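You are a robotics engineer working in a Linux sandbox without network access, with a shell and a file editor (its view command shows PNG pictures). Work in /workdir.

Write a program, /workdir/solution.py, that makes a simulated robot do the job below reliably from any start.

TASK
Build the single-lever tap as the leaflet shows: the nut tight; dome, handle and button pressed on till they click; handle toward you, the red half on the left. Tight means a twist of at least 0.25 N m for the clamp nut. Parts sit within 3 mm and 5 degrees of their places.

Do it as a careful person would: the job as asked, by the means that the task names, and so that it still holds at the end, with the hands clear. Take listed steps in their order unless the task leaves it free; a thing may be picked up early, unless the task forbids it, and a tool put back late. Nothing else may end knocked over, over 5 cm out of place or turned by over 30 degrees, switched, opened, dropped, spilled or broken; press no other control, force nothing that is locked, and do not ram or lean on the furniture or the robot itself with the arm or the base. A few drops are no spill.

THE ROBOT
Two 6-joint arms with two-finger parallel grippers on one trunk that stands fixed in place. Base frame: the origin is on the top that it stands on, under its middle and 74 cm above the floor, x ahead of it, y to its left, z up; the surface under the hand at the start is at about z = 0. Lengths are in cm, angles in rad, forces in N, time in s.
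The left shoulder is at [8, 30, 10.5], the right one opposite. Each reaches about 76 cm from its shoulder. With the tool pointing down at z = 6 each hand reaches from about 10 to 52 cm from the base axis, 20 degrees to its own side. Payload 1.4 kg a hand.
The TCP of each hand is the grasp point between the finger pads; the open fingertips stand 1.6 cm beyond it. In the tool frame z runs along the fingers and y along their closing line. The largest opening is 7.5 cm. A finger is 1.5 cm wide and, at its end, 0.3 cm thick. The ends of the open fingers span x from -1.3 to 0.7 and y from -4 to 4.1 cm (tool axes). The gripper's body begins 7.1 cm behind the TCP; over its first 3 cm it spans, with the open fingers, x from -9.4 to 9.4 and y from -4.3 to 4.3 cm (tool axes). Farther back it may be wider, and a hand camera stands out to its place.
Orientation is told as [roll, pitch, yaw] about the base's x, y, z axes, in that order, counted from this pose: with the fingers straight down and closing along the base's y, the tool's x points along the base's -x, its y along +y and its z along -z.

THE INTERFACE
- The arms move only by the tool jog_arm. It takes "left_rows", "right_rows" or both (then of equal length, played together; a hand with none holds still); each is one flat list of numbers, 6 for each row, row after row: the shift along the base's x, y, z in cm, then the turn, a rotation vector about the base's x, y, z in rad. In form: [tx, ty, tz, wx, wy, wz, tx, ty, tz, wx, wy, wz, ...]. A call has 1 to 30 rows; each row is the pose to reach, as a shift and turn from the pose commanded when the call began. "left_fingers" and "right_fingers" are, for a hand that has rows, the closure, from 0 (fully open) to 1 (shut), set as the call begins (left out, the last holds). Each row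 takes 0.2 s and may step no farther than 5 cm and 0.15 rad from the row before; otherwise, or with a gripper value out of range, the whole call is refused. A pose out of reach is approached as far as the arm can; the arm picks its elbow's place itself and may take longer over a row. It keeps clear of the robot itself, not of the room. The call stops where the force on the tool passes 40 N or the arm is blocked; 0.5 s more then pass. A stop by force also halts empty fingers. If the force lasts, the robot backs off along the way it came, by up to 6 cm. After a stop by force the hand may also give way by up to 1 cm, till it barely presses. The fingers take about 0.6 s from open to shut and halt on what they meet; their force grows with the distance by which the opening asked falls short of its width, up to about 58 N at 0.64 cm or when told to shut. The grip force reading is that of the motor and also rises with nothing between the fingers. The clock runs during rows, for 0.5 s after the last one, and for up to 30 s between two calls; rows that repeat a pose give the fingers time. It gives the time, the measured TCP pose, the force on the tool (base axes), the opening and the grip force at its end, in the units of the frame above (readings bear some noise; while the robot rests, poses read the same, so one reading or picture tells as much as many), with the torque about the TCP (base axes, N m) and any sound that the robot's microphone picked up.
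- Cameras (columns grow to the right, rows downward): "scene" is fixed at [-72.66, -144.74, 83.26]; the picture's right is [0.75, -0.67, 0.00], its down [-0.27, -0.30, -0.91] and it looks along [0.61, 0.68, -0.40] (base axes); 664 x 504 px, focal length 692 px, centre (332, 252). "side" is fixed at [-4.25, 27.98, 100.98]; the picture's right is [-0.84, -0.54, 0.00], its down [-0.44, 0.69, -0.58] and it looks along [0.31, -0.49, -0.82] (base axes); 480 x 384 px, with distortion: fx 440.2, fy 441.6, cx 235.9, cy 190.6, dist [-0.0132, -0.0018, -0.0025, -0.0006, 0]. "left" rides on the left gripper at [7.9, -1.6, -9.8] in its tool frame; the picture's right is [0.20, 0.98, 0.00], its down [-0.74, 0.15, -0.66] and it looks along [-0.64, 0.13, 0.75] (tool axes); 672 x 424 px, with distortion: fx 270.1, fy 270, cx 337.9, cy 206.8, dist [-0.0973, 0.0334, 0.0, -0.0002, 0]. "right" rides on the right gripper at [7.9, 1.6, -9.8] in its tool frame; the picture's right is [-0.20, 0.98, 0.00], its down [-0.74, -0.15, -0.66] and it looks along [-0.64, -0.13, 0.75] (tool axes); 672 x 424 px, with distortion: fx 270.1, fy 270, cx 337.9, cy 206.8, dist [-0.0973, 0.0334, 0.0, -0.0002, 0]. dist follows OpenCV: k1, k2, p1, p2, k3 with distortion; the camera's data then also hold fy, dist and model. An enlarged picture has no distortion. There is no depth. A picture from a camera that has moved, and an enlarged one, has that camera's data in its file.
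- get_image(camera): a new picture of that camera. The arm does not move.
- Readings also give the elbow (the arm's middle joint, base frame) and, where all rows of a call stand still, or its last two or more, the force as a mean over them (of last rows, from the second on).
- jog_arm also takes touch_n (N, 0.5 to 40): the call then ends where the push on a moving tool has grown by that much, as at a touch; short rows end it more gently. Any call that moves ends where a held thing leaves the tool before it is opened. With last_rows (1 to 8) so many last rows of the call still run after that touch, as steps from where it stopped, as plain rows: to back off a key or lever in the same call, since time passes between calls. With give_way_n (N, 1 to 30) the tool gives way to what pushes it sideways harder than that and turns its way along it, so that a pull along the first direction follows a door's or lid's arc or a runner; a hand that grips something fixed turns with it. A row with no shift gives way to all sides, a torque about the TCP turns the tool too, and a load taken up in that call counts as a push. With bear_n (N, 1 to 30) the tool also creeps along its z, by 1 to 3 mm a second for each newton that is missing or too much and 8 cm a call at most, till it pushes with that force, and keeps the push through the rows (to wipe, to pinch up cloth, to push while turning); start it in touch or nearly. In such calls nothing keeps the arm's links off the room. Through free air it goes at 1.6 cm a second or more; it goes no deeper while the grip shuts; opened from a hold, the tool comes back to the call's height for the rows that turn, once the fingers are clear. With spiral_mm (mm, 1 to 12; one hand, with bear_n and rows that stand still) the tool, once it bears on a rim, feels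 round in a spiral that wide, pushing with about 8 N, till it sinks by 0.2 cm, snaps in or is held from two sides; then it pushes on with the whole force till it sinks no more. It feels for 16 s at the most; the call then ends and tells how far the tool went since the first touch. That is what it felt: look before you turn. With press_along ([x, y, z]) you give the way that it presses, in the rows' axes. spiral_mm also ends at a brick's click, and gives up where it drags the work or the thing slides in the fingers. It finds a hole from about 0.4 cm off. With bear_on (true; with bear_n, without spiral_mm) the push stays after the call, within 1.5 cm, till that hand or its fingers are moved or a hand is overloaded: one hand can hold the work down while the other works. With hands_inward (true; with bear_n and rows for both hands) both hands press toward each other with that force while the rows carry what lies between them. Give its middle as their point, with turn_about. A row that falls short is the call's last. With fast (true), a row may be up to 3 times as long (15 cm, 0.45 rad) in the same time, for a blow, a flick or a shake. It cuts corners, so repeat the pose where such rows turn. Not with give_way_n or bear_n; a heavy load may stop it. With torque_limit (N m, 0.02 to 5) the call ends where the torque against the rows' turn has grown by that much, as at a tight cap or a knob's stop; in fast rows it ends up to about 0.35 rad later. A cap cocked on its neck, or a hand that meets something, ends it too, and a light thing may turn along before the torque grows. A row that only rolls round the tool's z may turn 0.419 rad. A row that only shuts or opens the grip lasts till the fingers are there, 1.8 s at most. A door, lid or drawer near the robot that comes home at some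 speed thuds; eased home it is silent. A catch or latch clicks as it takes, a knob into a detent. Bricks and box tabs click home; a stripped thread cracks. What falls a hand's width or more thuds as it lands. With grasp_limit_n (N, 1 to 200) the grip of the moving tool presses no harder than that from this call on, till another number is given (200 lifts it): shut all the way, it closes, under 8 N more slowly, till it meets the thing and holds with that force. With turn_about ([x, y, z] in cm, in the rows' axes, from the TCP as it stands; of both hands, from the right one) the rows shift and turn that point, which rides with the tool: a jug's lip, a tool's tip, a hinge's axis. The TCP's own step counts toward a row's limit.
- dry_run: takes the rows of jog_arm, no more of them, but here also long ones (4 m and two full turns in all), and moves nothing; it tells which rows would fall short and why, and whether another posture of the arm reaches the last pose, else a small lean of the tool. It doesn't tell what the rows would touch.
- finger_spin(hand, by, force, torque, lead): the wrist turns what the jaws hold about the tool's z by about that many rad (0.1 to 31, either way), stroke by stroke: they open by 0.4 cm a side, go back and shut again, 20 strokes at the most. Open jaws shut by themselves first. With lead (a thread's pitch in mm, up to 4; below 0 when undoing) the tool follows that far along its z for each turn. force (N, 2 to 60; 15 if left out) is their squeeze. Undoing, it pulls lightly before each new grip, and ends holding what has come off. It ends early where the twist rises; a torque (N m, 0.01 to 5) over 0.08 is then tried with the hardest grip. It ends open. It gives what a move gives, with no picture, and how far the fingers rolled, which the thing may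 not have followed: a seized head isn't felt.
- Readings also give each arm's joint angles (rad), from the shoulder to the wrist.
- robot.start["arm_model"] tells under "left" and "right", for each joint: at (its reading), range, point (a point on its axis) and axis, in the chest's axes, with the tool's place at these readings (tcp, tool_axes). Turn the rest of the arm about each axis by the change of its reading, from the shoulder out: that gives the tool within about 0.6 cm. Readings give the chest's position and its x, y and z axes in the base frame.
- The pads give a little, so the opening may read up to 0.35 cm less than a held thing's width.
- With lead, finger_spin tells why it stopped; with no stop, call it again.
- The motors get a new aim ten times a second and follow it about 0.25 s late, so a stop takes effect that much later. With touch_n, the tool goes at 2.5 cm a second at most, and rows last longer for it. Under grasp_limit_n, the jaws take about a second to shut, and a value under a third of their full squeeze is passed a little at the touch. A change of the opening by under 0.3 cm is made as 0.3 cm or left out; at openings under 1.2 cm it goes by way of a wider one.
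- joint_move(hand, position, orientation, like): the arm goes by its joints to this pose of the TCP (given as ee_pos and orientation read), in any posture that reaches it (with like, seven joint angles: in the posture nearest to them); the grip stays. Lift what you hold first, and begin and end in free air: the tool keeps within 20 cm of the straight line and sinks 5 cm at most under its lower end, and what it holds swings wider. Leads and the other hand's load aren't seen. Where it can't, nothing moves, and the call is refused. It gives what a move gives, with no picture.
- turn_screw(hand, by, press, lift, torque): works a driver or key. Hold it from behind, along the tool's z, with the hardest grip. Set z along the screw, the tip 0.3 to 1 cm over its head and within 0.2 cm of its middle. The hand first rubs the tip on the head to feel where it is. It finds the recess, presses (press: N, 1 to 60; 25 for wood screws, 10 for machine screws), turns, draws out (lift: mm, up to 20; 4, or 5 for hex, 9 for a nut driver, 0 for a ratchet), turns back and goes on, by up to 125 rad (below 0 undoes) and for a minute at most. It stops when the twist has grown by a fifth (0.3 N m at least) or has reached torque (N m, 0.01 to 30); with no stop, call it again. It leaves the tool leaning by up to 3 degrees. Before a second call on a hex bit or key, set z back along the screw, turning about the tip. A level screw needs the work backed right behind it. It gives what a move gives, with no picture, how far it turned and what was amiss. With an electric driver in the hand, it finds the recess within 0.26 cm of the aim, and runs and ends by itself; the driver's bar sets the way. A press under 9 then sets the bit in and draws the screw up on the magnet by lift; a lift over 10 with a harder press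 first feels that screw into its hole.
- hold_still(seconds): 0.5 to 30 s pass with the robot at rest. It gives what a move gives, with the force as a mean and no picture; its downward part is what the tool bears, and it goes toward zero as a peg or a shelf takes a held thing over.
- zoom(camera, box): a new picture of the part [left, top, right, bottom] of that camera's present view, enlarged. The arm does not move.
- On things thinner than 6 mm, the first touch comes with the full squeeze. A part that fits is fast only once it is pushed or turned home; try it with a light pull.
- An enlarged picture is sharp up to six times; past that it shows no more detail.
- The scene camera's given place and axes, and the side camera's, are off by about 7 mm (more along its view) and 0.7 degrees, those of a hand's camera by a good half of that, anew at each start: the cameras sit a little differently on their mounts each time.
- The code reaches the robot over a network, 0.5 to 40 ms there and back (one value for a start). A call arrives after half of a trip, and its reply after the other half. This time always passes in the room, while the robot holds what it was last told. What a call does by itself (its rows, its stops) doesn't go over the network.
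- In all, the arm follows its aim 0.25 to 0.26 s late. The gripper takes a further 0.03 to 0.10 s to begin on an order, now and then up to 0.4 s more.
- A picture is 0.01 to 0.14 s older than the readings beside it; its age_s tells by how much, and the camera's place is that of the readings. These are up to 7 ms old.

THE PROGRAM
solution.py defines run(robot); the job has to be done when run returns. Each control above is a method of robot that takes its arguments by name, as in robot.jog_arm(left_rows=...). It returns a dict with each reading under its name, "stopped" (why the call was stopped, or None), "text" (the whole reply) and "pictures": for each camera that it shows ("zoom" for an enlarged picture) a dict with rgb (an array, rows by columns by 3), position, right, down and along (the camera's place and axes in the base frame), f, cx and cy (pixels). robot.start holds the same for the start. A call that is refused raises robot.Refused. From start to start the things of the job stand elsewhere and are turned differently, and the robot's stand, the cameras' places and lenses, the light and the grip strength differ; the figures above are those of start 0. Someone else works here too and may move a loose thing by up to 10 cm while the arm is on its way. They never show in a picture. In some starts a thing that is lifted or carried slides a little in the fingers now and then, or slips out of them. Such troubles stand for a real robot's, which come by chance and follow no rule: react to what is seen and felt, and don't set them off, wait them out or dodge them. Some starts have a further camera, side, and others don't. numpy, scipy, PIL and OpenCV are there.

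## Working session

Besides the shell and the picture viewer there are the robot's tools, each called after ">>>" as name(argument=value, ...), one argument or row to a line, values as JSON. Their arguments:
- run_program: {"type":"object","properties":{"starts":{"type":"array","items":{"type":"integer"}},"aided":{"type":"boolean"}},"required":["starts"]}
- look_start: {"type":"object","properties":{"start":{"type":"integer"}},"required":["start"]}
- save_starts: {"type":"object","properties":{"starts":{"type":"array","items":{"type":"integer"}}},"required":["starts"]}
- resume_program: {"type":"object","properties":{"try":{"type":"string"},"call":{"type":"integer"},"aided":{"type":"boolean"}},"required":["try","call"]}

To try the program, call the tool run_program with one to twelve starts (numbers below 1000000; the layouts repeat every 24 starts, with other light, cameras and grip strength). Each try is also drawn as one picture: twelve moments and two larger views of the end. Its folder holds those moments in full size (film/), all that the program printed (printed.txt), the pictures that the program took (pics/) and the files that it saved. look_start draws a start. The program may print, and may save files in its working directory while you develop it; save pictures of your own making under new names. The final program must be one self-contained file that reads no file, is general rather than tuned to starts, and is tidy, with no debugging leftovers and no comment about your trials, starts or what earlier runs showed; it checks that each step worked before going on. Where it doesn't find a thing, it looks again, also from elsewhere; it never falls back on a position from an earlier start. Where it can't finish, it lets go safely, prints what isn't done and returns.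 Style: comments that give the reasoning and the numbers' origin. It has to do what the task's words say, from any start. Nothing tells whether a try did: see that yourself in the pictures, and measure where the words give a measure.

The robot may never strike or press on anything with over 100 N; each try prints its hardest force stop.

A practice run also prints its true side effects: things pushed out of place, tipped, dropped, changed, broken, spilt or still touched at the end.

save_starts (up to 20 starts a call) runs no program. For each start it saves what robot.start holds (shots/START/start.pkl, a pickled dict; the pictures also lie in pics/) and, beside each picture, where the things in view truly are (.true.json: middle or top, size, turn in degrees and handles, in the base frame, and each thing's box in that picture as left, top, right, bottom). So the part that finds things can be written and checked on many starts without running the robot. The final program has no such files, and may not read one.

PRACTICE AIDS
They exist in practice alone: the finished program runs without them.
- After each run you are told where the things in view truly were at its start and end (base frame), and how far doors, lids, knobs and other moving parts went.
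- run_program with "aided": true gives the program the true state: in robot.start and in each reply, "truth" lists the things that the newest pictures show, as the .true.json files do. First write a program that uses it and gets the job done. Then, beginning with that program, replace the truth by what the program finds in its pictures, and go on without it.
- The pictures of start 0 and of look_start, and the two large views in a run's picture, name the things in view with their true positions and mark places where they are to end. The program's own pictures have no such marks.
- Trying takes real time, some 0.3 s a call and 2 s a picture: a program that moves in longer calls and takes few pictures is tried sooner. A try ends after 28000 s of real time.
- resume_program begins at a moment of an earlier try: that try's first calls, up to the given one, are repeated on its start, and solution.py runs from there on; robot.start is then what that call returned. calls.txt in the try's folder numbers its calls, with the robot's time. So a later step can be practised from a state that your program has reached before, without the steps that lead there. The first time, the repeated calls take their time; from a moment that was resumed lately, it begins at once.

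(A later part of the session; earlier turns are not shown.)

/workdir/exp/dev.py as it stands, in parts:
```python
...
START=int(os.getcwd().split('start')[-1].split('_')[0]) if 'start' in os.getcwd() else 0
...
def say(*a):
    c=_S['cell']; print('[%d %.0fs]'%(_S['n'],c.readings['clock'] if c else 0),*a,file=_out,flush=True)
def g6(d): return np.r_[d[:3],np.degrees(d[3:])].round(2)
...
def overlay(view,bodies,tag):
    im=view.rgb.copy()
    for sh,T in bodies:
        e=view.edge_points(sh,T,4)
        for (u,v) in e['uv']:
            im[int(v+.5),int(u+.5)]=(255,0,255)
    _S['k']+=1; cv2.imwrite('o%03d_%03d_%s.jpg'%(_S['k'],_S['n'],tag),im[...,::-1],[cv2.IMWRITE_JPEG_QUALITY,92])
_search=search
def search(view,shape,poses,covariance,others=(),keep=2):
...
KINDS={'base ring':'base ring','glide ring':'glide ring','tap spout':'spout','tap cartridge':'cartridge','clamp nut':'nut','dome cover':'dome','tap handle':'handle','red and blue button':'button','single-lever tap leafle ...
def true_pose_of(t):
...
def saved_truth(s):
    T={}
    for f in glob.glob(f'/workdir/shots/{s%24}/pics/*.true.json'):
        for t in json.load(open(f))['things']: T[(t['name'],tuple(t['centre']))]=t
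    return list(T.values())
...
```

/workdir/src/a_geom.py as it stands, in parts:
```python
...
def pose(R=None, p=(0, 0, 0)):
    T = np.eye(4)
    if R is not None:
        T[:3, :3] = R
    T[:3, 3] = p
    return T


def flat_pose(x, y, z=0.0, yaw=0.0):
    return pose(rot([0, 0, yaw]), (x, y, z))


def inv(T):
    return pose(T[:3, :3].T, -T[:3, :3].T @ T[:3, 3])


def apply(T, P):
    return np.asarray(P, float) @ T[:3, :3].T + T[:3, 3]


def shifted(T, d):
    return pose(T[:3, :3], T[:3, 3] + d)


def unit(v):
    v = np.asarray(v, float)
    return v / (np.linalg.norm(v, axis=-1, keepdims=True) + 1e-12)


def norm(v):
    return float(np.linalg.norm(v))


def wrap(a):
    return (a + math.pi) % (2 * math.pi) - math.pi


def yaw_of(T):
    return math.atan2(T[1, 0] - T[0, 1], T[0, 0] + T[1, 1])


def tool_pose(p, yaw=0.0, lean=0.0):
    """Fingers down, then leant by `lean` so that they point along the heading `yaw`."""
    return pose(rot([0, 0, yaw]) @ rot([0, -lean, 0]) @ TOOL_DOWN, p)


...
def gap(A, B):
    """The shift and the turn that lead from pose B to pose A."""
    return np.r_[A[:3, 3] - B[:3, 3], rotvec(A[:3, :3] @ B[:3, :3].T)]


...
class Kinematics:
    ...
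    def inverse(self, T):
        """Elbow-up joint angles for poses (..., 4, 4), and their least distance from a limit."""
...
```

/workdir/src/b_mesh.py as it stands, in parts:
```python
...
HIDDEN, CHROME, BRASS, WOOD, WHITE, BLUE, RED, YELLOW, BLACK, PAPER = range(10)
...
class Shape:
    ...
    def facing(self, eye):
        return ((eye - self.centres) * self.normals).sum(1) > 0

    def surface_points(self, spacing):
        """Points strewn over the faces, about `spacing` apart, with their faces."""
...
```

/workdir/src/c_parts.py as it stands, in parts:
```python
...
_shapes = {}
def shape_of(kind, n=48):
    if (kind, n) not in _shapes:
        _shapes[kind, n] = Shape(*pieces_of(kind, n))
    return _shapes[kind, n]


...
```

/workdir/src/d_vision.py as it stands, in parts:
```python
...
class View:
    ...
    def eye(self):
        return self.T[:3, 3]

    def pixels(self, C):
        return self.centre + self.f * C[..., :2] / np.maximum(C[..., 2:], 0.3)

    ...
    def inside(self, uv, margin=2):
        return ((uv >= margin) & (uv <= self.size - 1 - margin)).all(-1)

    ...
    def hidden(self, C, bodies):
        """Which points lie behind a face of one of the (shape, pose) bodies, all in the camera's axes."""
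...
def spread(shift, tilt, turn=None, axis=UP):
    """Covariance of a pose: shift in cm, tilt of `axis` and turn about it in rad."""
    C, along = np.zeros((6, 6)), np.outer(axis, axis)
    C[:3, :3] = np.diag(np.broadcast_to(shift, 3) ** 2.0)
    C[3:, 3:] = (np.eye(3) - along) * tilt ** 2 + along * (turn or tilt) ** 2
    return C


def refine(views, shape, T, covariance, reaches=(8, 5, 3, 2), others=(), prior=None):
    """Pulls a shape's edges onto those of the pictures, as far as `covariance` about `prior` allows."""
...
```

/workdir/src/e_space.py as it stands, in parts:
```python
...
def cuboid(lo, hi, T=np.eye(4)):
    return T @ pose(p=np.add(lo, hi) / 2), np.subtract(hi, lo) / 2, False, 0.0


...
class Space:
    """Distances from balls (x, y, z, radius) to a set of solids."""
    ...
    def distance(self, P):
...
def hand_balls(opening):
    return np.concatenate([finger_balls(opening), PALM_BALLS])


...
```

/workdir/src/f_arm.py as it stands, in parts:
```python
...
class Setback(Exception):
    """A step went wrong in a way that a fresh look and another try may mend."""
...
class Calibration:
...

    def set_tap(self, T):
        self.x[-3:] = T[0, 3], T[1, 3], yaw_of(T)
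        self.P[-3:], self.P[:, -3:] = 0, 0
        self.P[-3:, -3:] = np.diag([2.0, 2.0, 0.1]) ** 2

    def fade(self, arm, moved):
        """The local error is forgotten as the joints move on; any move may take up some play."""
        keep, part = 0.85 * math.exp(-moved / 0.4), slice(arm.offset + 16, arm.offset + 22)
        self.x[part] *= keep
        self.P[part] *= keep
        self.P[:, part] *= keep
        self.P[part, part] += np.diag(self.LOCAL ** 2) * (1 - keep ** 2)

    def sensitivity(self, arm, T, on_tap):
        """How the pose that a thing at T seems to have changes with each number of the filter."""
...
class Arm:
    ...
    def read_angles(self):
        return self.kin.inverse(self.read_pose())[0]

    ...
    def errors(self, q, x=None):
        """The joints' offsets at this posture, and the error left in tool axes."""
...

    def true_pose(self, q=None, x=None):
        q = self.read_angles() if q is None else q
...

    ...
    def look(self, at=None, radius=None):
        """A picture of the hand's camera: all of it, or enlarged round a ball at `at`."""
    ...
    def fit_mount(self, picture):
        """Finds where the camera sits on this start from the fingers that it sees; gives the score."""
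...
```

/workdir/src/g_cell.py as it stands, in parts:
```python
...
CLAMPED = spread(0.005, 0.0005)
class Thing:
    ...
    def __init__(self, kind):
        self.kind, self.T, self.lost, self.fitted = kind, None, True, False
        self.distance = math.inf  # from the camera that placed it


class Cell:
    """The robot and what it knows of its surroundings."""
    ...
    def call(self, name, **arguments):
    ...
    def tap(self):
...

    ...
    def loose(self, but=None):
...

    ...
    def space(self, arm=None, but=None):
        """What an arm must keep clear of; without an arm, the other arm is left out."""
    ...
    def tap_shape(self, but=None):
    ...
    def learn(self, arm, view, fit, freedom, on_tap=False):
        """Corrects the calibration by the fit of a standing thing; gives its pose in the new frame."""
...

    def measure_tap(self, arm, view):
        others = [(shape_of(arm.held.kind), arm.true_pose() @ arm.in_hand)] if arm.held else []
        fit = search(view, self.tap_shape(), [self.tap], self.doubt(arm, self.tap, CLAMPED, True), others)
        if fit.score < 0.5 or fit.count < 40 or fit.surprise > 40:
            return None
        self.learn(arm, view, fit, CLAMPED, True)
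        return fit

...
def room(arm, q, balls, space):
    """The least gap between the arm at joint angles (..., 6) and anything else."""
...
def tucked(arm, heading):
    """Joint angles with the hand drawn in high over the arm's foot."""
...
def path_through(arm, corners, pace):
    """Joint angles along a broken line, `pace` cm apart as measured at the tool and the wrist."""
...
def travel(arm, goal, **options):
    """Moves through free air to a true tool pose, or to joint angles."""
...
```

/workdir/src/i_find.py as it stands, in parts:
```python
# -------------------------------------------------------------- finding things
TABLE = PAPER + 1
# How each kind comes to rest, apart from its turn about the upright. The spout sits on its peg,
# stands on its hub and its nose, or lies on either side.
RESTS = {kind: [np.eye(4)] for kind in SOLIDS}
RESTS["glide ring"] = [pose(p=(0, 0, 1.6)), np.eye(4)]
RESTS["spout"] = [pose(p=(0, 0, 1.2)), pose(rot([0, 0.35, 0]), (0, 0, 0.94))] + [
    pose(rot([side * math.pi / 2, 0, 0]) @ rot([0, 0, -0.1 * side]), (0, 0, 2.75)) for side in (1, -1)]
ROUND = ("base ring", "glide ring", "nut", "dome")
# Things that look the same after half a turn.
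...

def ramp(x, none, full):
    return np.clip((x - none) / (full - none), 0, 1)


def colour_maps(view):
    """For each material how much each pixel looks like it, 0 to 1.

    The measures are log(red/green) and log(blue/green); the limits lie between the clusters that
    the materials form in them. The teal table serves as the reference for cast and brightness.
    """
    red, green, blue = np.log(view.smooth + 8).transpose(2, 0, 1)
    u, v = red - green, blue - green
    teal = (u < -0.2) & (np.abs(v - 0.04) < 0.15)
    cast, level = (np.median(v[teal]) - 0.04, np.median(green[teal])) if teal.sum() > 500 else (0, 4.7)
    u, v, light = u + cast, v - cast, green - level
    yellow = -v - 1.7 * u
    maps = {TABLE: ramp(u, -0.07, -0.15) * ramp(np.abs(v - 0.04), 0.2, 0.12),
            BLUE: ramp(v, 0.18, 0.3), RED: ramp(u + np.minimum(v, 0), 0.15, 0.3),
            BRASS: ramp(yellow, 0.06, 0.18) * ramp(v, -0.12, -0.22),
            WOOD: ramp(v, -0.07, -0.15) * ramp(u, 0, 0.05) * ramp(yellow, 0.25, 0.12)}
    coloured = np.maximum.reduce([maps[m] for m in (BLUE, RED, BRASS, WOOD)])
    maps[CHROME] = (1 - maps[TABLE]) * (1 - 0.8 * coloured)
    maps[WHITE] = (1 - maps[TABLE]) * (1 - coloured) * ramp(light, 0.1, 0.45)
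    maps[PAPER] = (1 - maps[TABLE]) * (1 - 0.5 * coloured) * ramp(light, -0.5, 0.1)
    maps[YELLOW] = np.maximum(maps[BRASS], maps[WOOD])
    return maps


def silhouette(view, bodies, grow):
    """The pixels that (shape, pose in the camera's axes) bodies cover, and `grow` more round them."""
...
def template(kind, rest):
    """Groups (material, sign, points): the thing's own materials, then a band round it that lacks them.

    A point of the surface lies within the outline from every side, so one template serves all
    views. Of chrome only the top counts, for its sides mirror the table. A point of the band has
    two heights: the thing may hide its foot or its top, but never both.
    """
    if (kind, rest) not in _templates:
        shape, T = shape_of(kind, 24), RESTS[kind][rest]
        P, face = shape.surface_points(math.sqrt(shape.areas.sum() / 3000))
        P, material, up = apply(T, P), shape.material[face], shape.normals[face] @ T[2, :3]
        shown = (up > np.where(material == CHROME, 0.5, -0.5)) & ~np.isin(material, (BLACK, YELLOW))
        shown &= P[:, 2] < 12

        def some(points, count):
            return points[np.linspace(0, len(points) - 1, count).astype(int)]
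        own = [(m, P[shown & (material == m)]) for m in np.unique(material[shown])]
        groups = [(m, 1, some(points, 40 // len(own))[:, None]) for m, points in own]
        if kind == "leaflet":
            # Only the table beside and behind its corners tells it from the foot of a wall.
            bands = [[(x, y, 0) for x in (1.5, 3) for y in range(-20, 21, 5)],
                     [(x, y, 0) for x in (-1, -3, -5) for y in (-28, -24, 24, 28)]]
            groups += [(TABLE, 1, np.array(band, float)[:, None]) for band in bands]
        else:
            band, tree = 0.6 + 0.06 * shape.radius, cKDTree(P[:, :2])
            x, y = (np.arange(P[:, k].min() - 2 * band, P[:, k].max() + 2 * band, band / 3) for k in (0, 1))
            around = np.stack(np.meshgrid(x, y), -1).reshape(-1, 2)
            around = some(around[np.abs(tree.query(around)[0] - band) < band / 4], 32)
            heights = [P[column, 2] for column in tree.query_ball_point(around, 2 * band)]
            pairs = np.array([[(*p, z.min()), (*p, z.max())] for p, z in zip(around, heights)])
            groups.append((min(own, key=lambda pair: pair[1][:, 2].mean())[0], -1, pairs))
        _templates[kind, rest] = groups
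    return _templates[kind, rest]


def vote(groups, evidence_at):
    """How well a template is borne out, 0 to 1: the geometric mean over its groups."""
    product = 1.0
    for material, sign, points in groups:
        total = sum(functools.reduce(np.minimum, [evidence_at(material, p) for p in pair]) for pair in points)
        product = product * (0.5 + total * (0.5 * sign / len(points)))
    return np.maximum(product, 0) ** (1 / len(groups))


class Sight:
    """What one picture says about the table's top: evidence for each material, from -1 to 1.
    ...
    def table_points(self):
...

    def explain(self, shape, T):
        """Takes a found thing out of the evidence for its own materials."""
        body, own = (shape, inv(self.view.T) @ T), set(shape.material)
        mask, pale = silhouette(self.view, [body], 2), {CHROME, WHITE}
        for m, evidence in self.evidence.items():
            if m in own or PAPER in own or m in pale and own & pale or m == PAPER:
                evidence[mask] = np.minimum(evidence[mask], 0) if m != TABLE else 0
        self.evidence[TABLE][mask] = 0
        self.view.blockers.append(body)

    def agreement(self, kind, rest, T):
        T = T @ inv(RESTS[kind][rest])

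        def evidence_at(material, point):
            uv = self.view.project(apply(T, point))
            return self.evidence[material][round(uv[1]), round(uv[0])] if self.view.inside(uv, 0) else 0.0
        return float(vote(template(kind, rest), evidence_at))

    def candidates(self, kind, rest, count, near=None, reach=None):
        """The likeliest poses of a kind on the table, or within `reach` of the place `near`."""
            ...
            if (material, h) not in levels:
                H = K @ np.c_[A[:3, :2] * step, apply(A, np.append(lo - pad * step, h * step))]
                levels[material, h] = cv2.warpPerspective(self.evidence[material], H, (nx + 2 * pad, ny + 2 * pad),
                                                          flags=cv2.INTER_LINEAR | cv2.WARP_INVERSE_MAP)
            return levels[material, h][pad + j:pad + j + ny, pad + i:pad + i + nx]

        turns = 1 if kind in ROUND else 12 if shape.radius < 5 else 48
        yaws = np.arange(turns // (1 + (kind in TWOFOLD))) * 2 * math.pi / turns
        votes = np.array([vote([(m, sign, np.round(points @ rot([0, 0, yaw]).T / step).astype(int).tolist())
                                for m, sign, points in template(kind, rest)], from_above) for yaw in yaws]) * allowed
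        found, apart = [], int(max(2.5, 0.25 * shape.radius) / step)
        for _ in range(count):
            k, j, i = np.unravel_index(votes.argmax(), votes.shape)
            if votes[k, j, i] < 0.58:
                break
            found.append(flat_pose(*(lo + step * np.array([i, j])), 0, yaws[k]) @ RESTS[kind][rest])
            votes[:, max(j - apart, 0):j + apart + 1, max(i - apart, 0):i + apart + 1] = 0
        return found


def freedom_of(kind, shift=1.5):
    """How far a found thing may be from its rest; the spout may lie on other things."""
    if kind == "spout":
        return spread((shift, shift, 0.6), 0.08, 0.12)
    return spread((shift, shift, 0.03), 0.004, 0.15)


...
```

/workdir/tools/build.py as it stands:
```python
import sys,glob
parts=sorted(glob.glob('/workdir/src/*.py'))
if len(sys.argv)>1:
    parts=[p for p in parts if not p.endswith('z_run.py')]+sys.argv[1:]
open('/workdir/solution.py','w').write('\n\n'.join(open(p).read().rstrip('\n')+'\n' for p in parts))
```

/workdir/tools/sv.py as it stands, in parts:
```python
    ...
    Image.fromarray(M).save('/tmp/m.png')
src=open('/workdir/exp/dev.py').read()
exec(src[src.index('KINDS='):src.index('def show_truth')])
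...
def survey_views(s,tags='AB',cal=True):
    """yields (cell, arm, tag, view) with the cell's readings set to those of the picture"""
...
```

```bash
cd /workdir && python - <<'EOF'
s=open('src/i_find.py').read()
s=s.replace("TABLE = PAPER + 1\n","# What things stand on; these two are never explained away.\nTABLE, BOARD = PAPER + 1, PAPER + 2\n")
s=s.replace('''RESTS["glide ring"] = [pose(p=(0, 0, 1.6)), np.eye(4)]
''','''RESTS["glide ring"] = [pose(p=(0, 0, 1.6))]
''')
s=s.replace('''ROUND = (''','''USUAL = {kind: len(rests) for kind, rests in RESTS.items()}
# The further rests are tried only for a thing that has gone from its place.
RESTS["glide ring"].append(np.eye(4))
ROUND = (''')
s=s.replace("    maps[YELLOW] = np.maximum(maps[BRASS], maps[WOOD])\n","    maps[YELLOW], maps[BOARD] = np.maximum(maps[BRASS], maps[WOOD]), maps[WOOD]\n")
s=s.replace('''    """Groups (material, sign, points): the thing's own materials, then a band round it that lacks them.''','''    """Groups (material, points): the thing's own materials, then a band of the ground round it.''')
s=s.replace("groups = [(m, 1, some(","groups = [(m, some(").replace("[(TABLE, 1, np.array","[(TABLE, np.array")
s=s.replace("groups.append((min(own, key=lambda pair: pair[1][:, 2].mean())[0], -1, pairs))","groups.append((BOARD if P[:, 2].min() > 0.7 else TABLE, pairs))")
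s=s.replace("for material, sign, points in groups:","for material, points in groups:").replace("functools.reduce(np.minimum","functools.reduce(np.maximum").replace("(0.5 * sign / len(points))","(0.5 / len(points))")
s=s.replace("[(m, sign, np.round(","[(m, np.round(").replace("for m, sign, points in template","for m, points in template")
a=s.index('    def explain'); b=s.index('    def agreement')
s=s[:a]+'''    def explain(self, shape, T):
        """Takes a found thing out of the evidence for its own materials."""
        body, own = (shape, inv(self.view.T) @ T), set(shape.material)
        mask, pale = silhouette(self.view, [body], 2), {CHROME, WHITE}
        for m, evidence in self.evidence.items():
            if m in (TABLE, BOARD):
                evidence[mask] = np.maximum(evidence[mask], 0.3)
            elif m in own or PAPER in own or m in pale and own & pale or m == PAPER:
                evidence[mask] = np.minimum(evidence[mask], 0)
        self.view.blockers.append(body)

'''+s[b:]
a=s.index('    def agreement'); b=s.index('        def evidence_at')
s=s[:a]+'''    def agreement(self, kind, T):
        rest = rest_of(kind, T)
        T = T @ inv(RESTS[kind][rest])

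'''+s[b:]
s=s.replace('''def ramp(''','''def rest_of(kind, T):
    return int(np.argmin([norm((T - rest)[2] * (1, 1, 1, 0.2)) for rest in RESTS[kind]]))


def at_rest(kind, T):
    """The pose without the height and tilt that a fit's errors gave it."""
    if kind == "spout":
        return T
    rest = RESTS[kind][rest_of(kind, T)]
    return flat_pose(T[0, 3], T[1, 3], 0, yaw_of(T @ inv(rest))) @ rest


def ramp(''')
a=s.index('def freedom_of')
s=s[:a].rstrip()+'\n'
open('src/i_find.py','w').write(s)
s=open('src/g_cell.py').read()
s=s.replace("        self.distance = math.inf  # from the camera that placed it\n","")
open('src/g_cell.py','w').write(s)
EOF
cat > src/j_survey.py <<'EOF'
# ------------------------------------------------------------- looking around
# Large things first: once they are explained, their pieces can't pass for small ones.
STAGES = [("tap",), ("leaflet",), ("peg board", "ribbed board"), ("spout",),
          ("glide ring", "base ring", "nut", "dome", "handle", "cartridge", "button")]


def freedom_of(kind, shift=1.5):
    """How far a thing may be from its guessed rest; the spout may lie on other things."""
    if kind == "spout":
        return spread((shift, shift, 0.6), 0.08, 0.12)
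    return spread((shift, shift, 0.03), 0.004, 0.15)


def rated(sight, kind, fit):
    fit.kind, fit.colour = kind, sight.agreement(kind, fit.T)
    fit.quality = fit.score * fit.colour * min(fit.count / 40, 1) - 0.004 * fit.surprise
    return fit


def offers(cell, arm, sight, kind, rests):
    """The two best fits of a kind in a whole picture, or three where two are to be found."""
    fits = [rated(sight, kind, refine([sight.view], shape_of(kind, 24), T, cell.doubt(arm, T, freedom_of(kind)),
                                      (10, 7, 5, 3, 2)))
            for rest in range(rests) for T in sight.candidates(kind, rest, 3)]
    fits = [fit for fit in fits if fit.quality > 0.38 and fit.colour > 0.6]
    return sorted(fits, key=lambda fit: -fit.quality)[:2 + (kind == "glide ring")]


def colour_match(view, maps, shape, T):
    """The sum of the evidence (-1 to 1) at the shown points of a shape's painted faces, and their number."""
    P, face = shape.surface_points(shape.radius / 22)
    A = inv(view.T) @ T
    C, material = apply(A, P), shape.material[face]
    shown = shape.facing(inv(A)[:3, 3])[face] & np.isin(material, (BRASS, WOOD, BLUE, RED, YELLOW))
    shown &= view.inside(view.pixels(C))
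    shown[shown] = ~view.hidden(C[shown], [(shape, A), *view.blockers])
    u, v = np.round(view.pixels(C[shown])).astype(int).T
    # The cartridge's rib is small and all that tells its turn, so it counts threefold.
    return sum((2 * maps[m][v, u] - 1)[material[shown] == m].sum() * (3 if m == YELLOW else 1)
               for m in set(material[shown])), len(u)


def examine(cell, arm, kind, T, shift=1.5):
    """Fits a thing in an enlarged picture. Colours tell how the cartridge and the button are turned."""
    shape = shape_of(kind)
    view = arm.look(apply(T, shape.middle), shape.radius + 1.5)
    fit = search(view, shape, [T], cell.doubt(arm, T, freedom_of(kind, shift)))
    if kind in ("cartridge", "button"):
        maps, turns = colour_maps(view), [flat_pose(0, 0, 0, a) for a in np.arange(36) * math.pi / 18]
        match = np.array([total - count for total, count in
                          (colour_match(view, maps, shape_of(kind, 24), fit.T @ turn) for turn in turns)])
        likely = [turns[k] for k in np.argsort(-match)[:9] if match[k] >= match.max() - 12]
        fit = max((refine([view], shape, fit.T @ turn, cell.doubt(arm, T @ turn, freedom_of(kind, shift)),
                          (10, 7, 5, 3, 2), prior=T @ turn) for turn in likely), key=lambda f: f.score)
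    fit.kind, fit.view = kind, view
    fit.quality = fit.score * min(fit.count / 80, 1) - 0.004 * fit.surprise
    return fit


def check_known(cell, arm, sight):
    """Explains the things that are where they were; one whose place is bare counts as lost."""
    view = sight.view
    if cell.tap_found:
        shape = cell.tap_shape()
        fit = search(view, shape, [cell.tap], cell.doubt(arm, cell.tap, CLAMPED, True))
        total, count = colour_match(view, colour_maps(view), shape, fit.T)
        if fit.score > 0.6 and fit.count > 80 and fit.surprise < 30 and total > 0.4 * count > 40:
            cell.learn(arm, view, fit, CLAMPED, True)
            sight.trusted = True
        sight.explain(shape, cell.tap)
    for thing in sorted(cell.loose(), key=lambda t: -shape_of(t.kind, 24).radius):
        shape = shape_of(thing.kind, 24)
        middle = apply(inv(view.T) @ thing.T, shape.middle)
        if thing.lost or not view.inside(view.pixels(middle), -view.f * shape.radius / max(middle[2], 5)):
            continue
        doubt = cell.doubt(arm, thing.T, freedom_of(thing.kind, 0.6))
        fit = rated(sight, thing.kind, search(view, shape, [thing.T], doubt, keep=1))
        near = norm(middle) < 32 and doubt.diagonal()[:3].max() < 1
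        if fit.quality > 0.45:
            sight.explain(shape, fit.T)
            if near and fit.quality > 0.55:
                thing.T = at_rest(thing.kind, fit.T)
        elif near and thing.kind != "leaflet" and sight.agreement(thing.kind, thing.T) < 0.3:
            thing.lost = True
        else:
            sight.explain(shape, thing.T)


def scan(cell, arm, thorough=False):
    """Takes a picture where the arm stands, and places all that it shows of the missing things."""
    sight = Sight(arm.look())
    sight.trusted = False
    check_known(cell, arm, sight)
    for stage in STAGES:
        missing = [thing for thing in cell.things if thing.lost and thing.kind in stage]
        rests = {t.kind: len(RESTS[t.kind]) if thorough or t.T is not None else USUAL[t.kind] for t in missing}
        if stage == ("tap",) and not cell.tap_found:
            rests = {"tap": 1}
        fits = [examine(cell, arm, kind, at_rest(kind, offer.T))
                for kind in rests for offer in offers(cell, arm, sight, kind, rests[kind])]
        before = sight.view.T
        for fit in sorted(fits, key=lambda fit: -fit.quality):
            T = sight.view.T @ inv(before) @ fit.T
            thing = next((t for t in missing if t.lost and t.kind == fit.kind), None)
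            wanted = thing is not None or fit.kind == "tap" and not cell.tap_found
            if not wanted or fit.quality < 0.5 or sight.agreement(fit.kind, T) < 0.6:
                continue
            if sight.view.T is before and stage != STAGES[-1]:
                T = cell.learn(arm, fit.view, fit, freedom_of(fit.kind))
                sight.view.T, sight.trusted = fit.view.T, True
            if thing is None:
                cell.place_tap(arm, T)
            else:
                thing.T, thing.lost = at_rest(fit.kind, T), False
            sight.explain(shape_of(fit.kind, 24), T)
    if sight.trusted:
        cell.table = np.concatenate([cell.table, sight.table_points()])
        face_leaflet(cell)


def face_leaflet(cell):
    """The leaflet faces whoever works here and has the wall behind it: that gives the tap's front,
    and the side on which the table ends at a wall."""
    leaflet = next(thing for thing in cell.things if thing.kind == "leaflet")
    if leaflet.T is None:
        return
    if cell.tap_found and cell.tap[:3, 0] @ leaflet.T[:3, 0] < 0:
        cell.calibration.x[-1] += math.pi
    stand = apply(leaflet.T, [(-19, -21, 0), (-19, 21, 0)])[:, :2]
    cell.table = cv2.convexHull(np.concatenate([cell.table, stand]).astype(np.float32))[:, 0].astype(float)
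    corners = cv2.approxPolyDP(cell.table.astype(np.float32), 1.5, True)[:, 0]
    cell.walls = []
    for a, b in zip(corners, np.roll(corners, -1, 0)):
        outward = unit([b[1] - a[1], a[0] - b[0]])
        if norm(b - a) > 15 and outward @ leaflet.T[:2, 0] < -0.85:
            # Cable ducts stand out from the wall by some 4 cm.
            T = flat_pose(*a, 0, math.atan2(outward[1], outward[0]))
            cell.walls.append(cuboid((-5, -200, -10), (100, 200, 200), T))


def stance(arm, heading, out, height, lean):
    q = arm.kin.inverse(tool_pose((arm.kin.base[0] + out, arm.kin.base[1], height), 0, lean))[0]
    return np.r_[heading, q[1:]]


def outlooks(cell, arm, centre):
    """Postures to look from. Till the wall is known the arm stays drawn in and turns only inward."""
    headings = -arm.side * np.arange(-1.5 if cell.walls else 0, 1.6, 0.3)
    qs = [stance(arm, h, *s) for h in headings for s in ((17, 21.5, 0.3), (16, 17.5, 0.0))]
    if cell.walls and centre is not None:
        bearing = math.atan2(*(centre[:2] - arm.kin.base)[::-1])
        for turn, back in itertools.product((-1.2, -0.6, 0, 0.6, 1.2), (0, 10)):
            place = flat_pose(*centre[:2], 20, bearing + turn) @ pose(p=(-back, 0, 0))
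            q, margin = arm.kin.inverse(tool_pose(place[:3, 3], bearing + turn, 0.1))
            qs += [q] * int(margin > 0.05)
    qs = np.array(qs)
    return qs[room(arm, qs, hand_balls(0), cell.space(arm)) > 2.5]


def shown_by(arm, q, spots):
    """How well the camera shows each spot from a posture, 0 to 1; the shut fingers hide a wedge."""
    C = apply(inv(arm.true_pose(q) @ arm.mount), spots)
    x, y = (C[:, :2] / np.maximum(C[:, 2:], 1)).T
    shown = (np.abs(x) < 1.1) & (np.abs(y) < 0.66) & (np.abs(x) > 0.08 + 0.6 * (y + 0.05)) | (
        (np.abs(x) < 0.5) & (y > -0.66) & (y < -0.25))
    return shown * ramp(np.linalg.norm(C, axis=1), 85, 35)


def survey(cell, wanted, tries=14):
    """Looks from wherever most of the unseen table shows, till the wanted things are found."""
    def missing():
        return [thing for thing in wanted if thing.lost]
    spots = np.stack(np.meshgrid(np.arange(-5, 90, 4.0), np.arange(-90, 91, 4.0), [1.0]), -1).reshape(-1, 3)
    unseen, used = np.ones(len(spots)), []
    for count in range(tries):
        if cell.tap_found and not missing():
            return
        gone = [thing.T[:3, 3] for thing in missing() if thing.T is not None]
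        centre = gone[0] if gone else cell.tap[:3, 3] if cell.tap_found else None
        # The parts lie round the tap; a moved or dropped one lies near where it was.
        away = np.linalg.norm(spots - (np.array([35, 0, 0]) if centre is None else centre), axis=1)
        worth = unseen / (1 + (away / (50 if centre is None else 12 + 4 * count if gone else 30)) ** 4)
        worth *= Space(cell.walls).distance(spots) > 0 if cell.walls else 1
        choices = [((worth * shown_by(arm, q, spots)).sum() / (1 + 0.2 * norm(q - arm.read_angles())), arm, q)
                   for arm in cell.arms if arm.held is None for q in outlooks(cell, arm, centre)
                   if not any(arm is a and norm(q - p) < 0.1 for a, p in used)]
        if not choices:
            break
        _, arm, q = max(choices, key=lambda choice: choice[0])
        used.append((arm, q))
        try:
            travel(arm, q, fingers=1.0)
        except Setback:
            continue
        scan(cell, arm, thorough=count > tries // 2)
        unseen *= 1 - 0.7 * shown_by(arm, q, spots)
    if missing() or not cell.tap_found:
        raise Setback("can't find the " + ", the ".join(["tap"] * (not cell.tap_found) + [t.kind for t in missing()]))


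def wake_up(cell):
    """Draws both hands up and in without turning the arms, which is safe whatever stands about."""
    for arm in cell.arms:
        if arm.fit_mount(cell.robot.start["pictures"][arm.name]) < 0.6:
            arm.fit_mount(cell.call("get_image", camera=arm.name)["pictures"][arm.name])
        q = arm.kin.inverse(arm.aim)[0]
        up = arm.kin.inverse(shifted(arm.aim, (-1.5, 0, 4)))[0]
        arm.run(path_through(arm, [q, up, tucked(arm, q[0])], 3.2)[0], fingers=1.0)
    for arm in cell.arms:
        scan(cell, arm)
EOF
python - <<'EOF'
s=open('/workdir/src/g_cell.py').read()
s=s.replace('''    def measure_tap(self''','''    def place_tap(self, arm, T):
        """Enters the tap where an arm sees it; from then on its place shares that arm's errors."""
        self.calibration.set_tap(arm, T)
        self.tap_found = True

    def measure_tap(self''')
open('/workdir/src/g_cell.py','w').write(s)
s=open('/workdir/src/f_arm.py').read()
a=s.index('    def set_tap'); b=s.index('    def fade')
s=s[:a]+'''    def set_tap(self, arm, T):
        """Enters the tap where an arm sees it, so that its place shares that arm's errors."""
        share = -self.sensitivity(arm, T, False)[[0, 1, 5], :-3]
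        self.x[-3:] = T[0, 3], T[1, 3], yaw_of(T)
        self.P[-3:, :-3] = share @ self.P[:-3, :-3]
        self.P[:-3, -3:] = self.P[-3:, :-3].T
        self.P[-3:, -3:] = self.P[-3:, :-3] @ share.T + np.diag([0.3, 0.3, 0.02]) ** 2

'''+s[b:]
open('/workdir/src/f_arm.py','w').write(s)
s=open('/workdir/src/g_cell.py').read()
a=s.index('    def place_tap'); b=s.index('    def measure_tap')
s=s[:a]+s[b:]
open('/workdir/src/g_cell.py','w').write(s)
s=open('/workdir/src/j_survey.py').read()
s=s.replace("                cell.place_tap(arm, T)\n","                cell.calibration.set_tap(arm, T)\n                cell.tap_found = True\n")
open('/workdir/src/j_survey.py','w').write(s)

s=open('/workdir/exp/dev.py').read()
a=s.index('_search=search'); b=s.index('KINDS=')
s=s[:a]+'''def logged(name,show):
    f=globals()[name]
    def g(*a,**k):
        r=f(*a,**k); show(r,*a,**k); return r
    globals()[name]=g
def keep(view,sh,f,name,text=''):
    say('   fit',name,'score %.2f n %d surprise %.0f'%(f.score,f.count,f.surprise),g6(gap(f.T,f.prior)),text,'o%d'%(_S['k']+1))
    overlay(view,[(sh,f.T)],name.replace(' ',''))
def miss(kind,T):
    c=lambda T: apply(T,(7.6,0,4.5)) if kind=='spout' else apply(T,(7,0,0)) if kind=='peg board' else T[:3,3]
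    L=[true_pose_of(t) for t in saved_truth(START) if KINDS[t['name']]==kind]
    if not L: return 0,0
    B=min(L,key=lambda B:norm(c(B)-c(T))); return norm((c(B)-c(T))[:2]),math.degrees(wrap(math.atan2(T[1,0],T[0,0])-math.atan2(B[1,0],B[0,0])))
_search=search; _S['quiet']=0
def search(view,shape,poses,covariance,others=(),keep_=2,**k):
    f=_search(view,shape,poses,covariance,others,k.get('keep',keep_))
    if not _S['quiet']: keep(view,shape,f,next((k[0] for k,s in _shapes.items() if s is shape),'tap'))
    return f
def quiet(name):
    f=globals()[name]
    def g(*a,**k):
        _S['quiet']+=1
        try: return f(*a,**k)
        finally: _S['quiet']-=1
    globals()[name]=g
quiet('examine'); quiet('check_known')
logged('examine',lambda f,cell,arm,kind,T,*a,**k: keep(f.view,shape_of(kind),f,kind,'EX q %.2f range %.0f off %.1f yaw %.0f'%(f.quality,norm(T[:3,3]-f.view.eye),*miss(kind,f.T))))
logged('offers',lambda r,cell,arm,sight,kind,rests: r and say('   offers',kind,['%.2f/%.2f off %.0f'%(f.quality,f.colour,miss(kind,f.T)[0]) for f in r]))
def _known(r,cell,arm,sight): _S['sight']=sight
logged('check_known',_known)
def _scan(r,cell,arm,**k):
    v=_S['sight'].view; b=v.blockers; v.blockers=b[:2]
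    overlay(v,[(sh,v.T@A) for sh,A in b[2:]],'scan')
    say('SCAN',arm.name,arm.read_angles(),'trusted',_S['sight'].trusted,'missing',[t.kind for t in cell.things if t.lost],'o%d'%_S['k'])
logged('scan',_scan)
'''+s[b:]
open('/workdir/exp/dev.py','w').write(s)
EOF
cat > exp/s2.py <<'EOF'
def run(robot):
    cell=Cell(robot); _S['cell']=cell; t0=time.process_time()
    try: wake_up(cell); survey(cell,cell.things)
    except Setback as e: say('FAILED',e)
    say('RESULT cpu %.0f'%(time.process_time()-t0),'tap',cell.calibration.x[-3:],'walls',[(round(math.degrees(yaw_of(w[0]))),round(float(w[0][:3,0]@w[0][:3,3]-w[1][0]))) for w in cell.walls],
        ' '.join('%s %.1f/%.0f'%(t.kind[:5],*miss(t.kind,t.T)) for t in cell.things if t.T is not None))
EOF
cat > /tmp/t3.py <<'EOF'
# offline smoke test with a fake robot (zoom = enlarged crop)
import sys,os; sys.path.insert(0,'/workdir/tools')
os.makedirs('/tmp/w_start2',exist_ok=True); os.chdir('/tmp/w_start2')
from sv import *
exec(open('/workdir/exp/dev.py').read())
for i,(cell,arm,tag,v) in enumerate(survey_views(2)):
    def zoom(camera,box,v=v):
        l,t,r,b=box; k=672/(r-l); M=np.array([[k,0,-l*k+(k-1)/2],[0,k,-t*k+(k-1)/2]])
        return dict(text='',pictures=dict(zoom=dict(rgb=cv2.warpAffine(v.rgb,M,(672,424),flags=cv2.INTER_CUBIC),f=v.f*k,cx=(v.centre[0]+.5-l)*k,cy=(v.centre[1]+.5-t)*k,right=[1,0,0],down=[0,1,0],along=[0,0,1])))
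    cell.robot.zoom=zoom; cell.robot.Refused=KeyError
    t=time.time(); scan(cell,arm); print(i,time.time()-t,len(outlooks(cell,arm,cell.tap[:3,3])))
    if i==1: break
print(open('out.txt').read())
print([(round(math.degrees(yaw_of(w[0]))),round(float(w[0][:3,0]@w[0][:3,3]-w[1][0]))) for w in cell.walls])
EOF
python /tmp/t3.py
```

```text
Traceback (most recent call last):
  File "/tmp/t3.py", line 11, in <module>
    t=time.time(); scan(cell,arm); print(i,time.time()-t,len(outlooks(cell,arm,cell.tap[:3,3])))
                   ~~~~^^^^^^^^^^
  File "<string>", line 26, in g
  File "<string>", line 54, in _scan
KeyError: 'sight'
```

```bash
cd /workdir && sed -i 's/^from sv import \*/exec(open("\/workdir\/tools\/lib.py").read()); exec(open("\/workdir\/tools\/sv.py").read().replace("from lib import *","").replace("__main__","x"))/' /tmp/t3.py && python /tmp/t3.py
```

```text
0 3.693326950073242 12
1 1.5729455947875977 22
[2 7s]    offers tap ['0.73/0.84 off 0']
[3 7s]    fit tap score 0.71 n 621 surprise 1 [ 0.01  0.   -0.5  -0.09  0.96 -0.06] EX q 0.71 range 39 off 0.0 yaw 0 o1
[3 7s]    offers peg board ['0.58/0.75 off 2']
[4 7s]    fit peg board score 0.65 n 300 surprise 0 [-0.05  0.    0.04  0.05 -0.04  0.05] EX q 0.65 range 67 off 2.1 yaw 177 o2
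[4 7s]    offers ribbed board ['0.62/0.84 off 2']
[5 7s]    fit ribbed board score 0.55 n 627 surprise 1 [ 0.04  0.08 -0.13 -0.12  0.24  0.01] EX q 0.55 range 54 off 1.9 yaw 177 o3
[5 7s]    offers spout ['0.62/0.74 off 6', '0.42/0.75 off 15']
[6 7s]    fit spout score 0.45 n 224 surprise 1 [-0.13  0.18  0.11  3.03  2.05 -0.92] EX q 0.45 range 58 off 5.7 yaw -21 o4
[7 7s]    fit spout score 0.48 n 194 surprise 1 [ 1.1  -0.78  0.08 -1.06 -1.49 -0.68] EX q 0.48 range 56 off 14.8 yaw 132 o5
[7 7s]    offers base ring ['0.76/0.84 off 26', '0.72/0.86 off 34']
[8 7s]    fit base ring score 0.53 n 938 surprise 0 [-0.02  0.01 -0.    0.05 -0.    0.92] EX q 0.53 range 51 off 26.1 yaw -104 o6
[9 7s]    fit base ring score 0.52 n 1078 surprise 0 [-0.    0.02 -0.02  0.01  0.02  3.52] EX q 0.52 range 58 off 33.8 yaw -101 o7
[9 7s]    offers glide ring ['0.72/0.90 off 2', '0.60/0.81 off 2']
[10 7s]    fit glide ring score 0.59 n 953 surprise 0 [-0.07 -0.03 -0.01 -0.1  -0.09 -1.04] EX q 0.59 range 50 off 1.6 yaw 114 o8
[11 7s]    fit glide ring score 0.59 n 1108 surprise 0 [-0.03 -0.02 -0.02  0.    0.09  1.41] EX q 0.59 range 56 off 2.0 yaw 115 o9
[11 7s]    offers cartridge ['0.70/0.80 off 2']
[12 7s]    fit cartridge score 0.57 n 389 surprise 1 [-0.03  0.07  0.02 -0.04 -0.01 -9.64] EX q 0.56 range 48 off 1.6 yaw 8 o10
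[12 7s]    offers nut ['0.79/0.88 off 1']
[13 7s]    fit nut score 0.63 n 476 surprise 0 [ 0.04 -0.03 -0.01  0.04  0.02  0.13] EX q 0.63 range 43 off 1.0 yaw 168 o11
[13 7s]    offers dome ['0.52/0.89 off 0', '0.49/0.77 off 35']
[14 7s]    fit dome score 0.40 n 368 surprise 0 [-0.01  0.02 -0.01  0.05  0.07  0.33] EX q 0.40 range 32 off 0.2 yaw 61 o12
[15 7s]    fit dome score 0.37 n 421 surprise 0 [-0.3  -0.09  0.    0.01  0.01  0.28] EX q 0.37 range 49 off 35.1 yaw 65 o13
[15 7s]    offers handle ['0.52/0.86 off 28', '0.47/0.85 off 39']
[16 7s]    fit handle score 0.23 n 193 surprise 9 [-4.49 -0.56 -0.06  0.02  0.1  -2.51] EX q 0.20 range 70 off 23.7 yaw -70 o14
[17 7s]    fit handle score 0.31 n 159 surprise 14 [ 4.71  3.2   0.1  -0.01 -0.11  1.11] EX q 0.25 range 80 off 45.0 yaw 104 o15
[17 7s]    offers button ['0.64/0.72 off 1']
[18 7s]    fit button score 0.72 n 415 surprise 0 [ 0.01 -0.02 -0.01  0.02  0.01  1.05] EX q 0.72 range 41 off 1.1 yaw 1 o16
[18 7s] SCAN left [ 0.6  -0.42  1.77  1.48  1.57  0.01] trusted True missing ['spout', 'dome', 'handle', 'leaflet'] o17
[20 9s]    offers leaflet ['0.68/0.79 off 1']
[21 9s]    fit leaflet score 0.87 n 109 surprise 0 [-0.1  -0.07 -0.05  0.08  0.09  0.17] EX q 0.86 range 51 off 1.3 yaw -1 o18
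[21 9s]    offers dome ['0.47/0.73 off 16']
[22 9s]    fit dome score 0.26 n 396 surprise 1 [ 1.17  0.4   0.01  0.03  0.01 -0.47] EX q 0.25 range 31 off 16.7 yaw 60 o19
[22 9s]    offers handle ['0.81/0.89 off 1', '0.51/0.78 off 1']
[23 9s]    fit handle score 0.67 n 194 surprise 0 [ 0.07 -0.   -0.02  0.02  0.03  0.17] EX q 0.67 range 49 off 1.1 yaw -3 o20
[24 9s]    fit handle score 0.64 n 200 surprise 3 [-0.25 -2.5  -0.   -0.03  0.01  6.81] EX q 0.63 range 48 off 1.1 yaw -4 o21
[24 9s] SCAN left [ 0.   -0.41  1.77  1.48  1.57  0.  ] trusted True missing ['spout', 'dome'] o22

[(-48, 47), (-42, 48)]
```

```bash
cd /workdir && python - <<'EOF'
s=open('src/i_find.py').read()
s=s.replace("BOARD if P[:, 2].min() > 0.7 else TABLE",'BOARD if (kind, rest) == ("glide ring", 0) else TABLE')
s=s.replace('''            votes[:, max(j - apart, 0):j + apart + 1, max(i - apart, 0):i + apart + 1] = 0
''','''            votes[:, max(j - apart, 0):j + apart + 1, max(i - apart, 0):i + apart + 1] = 0
        if kind == "peg board":
            # The spout may cover the peg, and then the colours don't tell at which end it is.
            found += [T @ flat_pose(14, 0, 0, math.pi) for T in found[:2]]
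''')
open('src/i_find.py','w').write(s)
s=open('src/j_survey.py').read()
s=s.replace('''("spout",),
          ("glide ring", "base ring",''','''("spout",), ("glide ring",),
          ("base ring",''').replace("stage != STAGES[-1]","stage in STAGES[:3]")
open('src/j_survey.py','w').write(s)
EOF
python /tmp/t3.py | grep -E "peg|spout"; python tools/build.py exp/dev.py exp/s2.py
```

```text
[3 7s]    offers peg board ['0.69/0.77 off 2', '0.58/0.75 off 2']
[4 7s]    fit peg board score 0.76 n 301 surprise 0 [-0.07 -0.05  0.02  0.   -0.03  0.23] EX q 0.76 range 58 off 2.1 yaw -3 o2
[5 7s]    fit peg board score 0.65 n 300 surprise 0 [-0.05  0.    0.04  0.05 -0.04  0.05] EX q 0.65 range 67 off 2.1 yaw 177 o3
[6 7s]    offers spout ['0.64/0.75 off 6', '0.52/0.76 off 5']
[7 7s]    fit spout score 0.47 n 226 surprise 1 [-0.06  0.18  0.05  3.42  1.9  -0.66] EX q 0.47 range 58 off 5.8 yaw -20 o5
[8 7s]    fit spout score 0.35 n 245 surprise 0 [ 0.85 -0.49  0.11  1.32  0.48 -0.06] EX q 0.34 range 59 off 6.0 yaw -37 o6
[18 7s] SCAN left [ 0.6  -0.42  1.77  1.48  1.57  0.01] trusted True missing ['base ring', 'spout', 'dome', 'handle', 'leaflet'] o17
[25 9s] SCAN left [ 0.   -0.41  1.77  1.48  1.57  0.  ] trusted True missing ['base ring', 'spout', 'dome'] o23
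```

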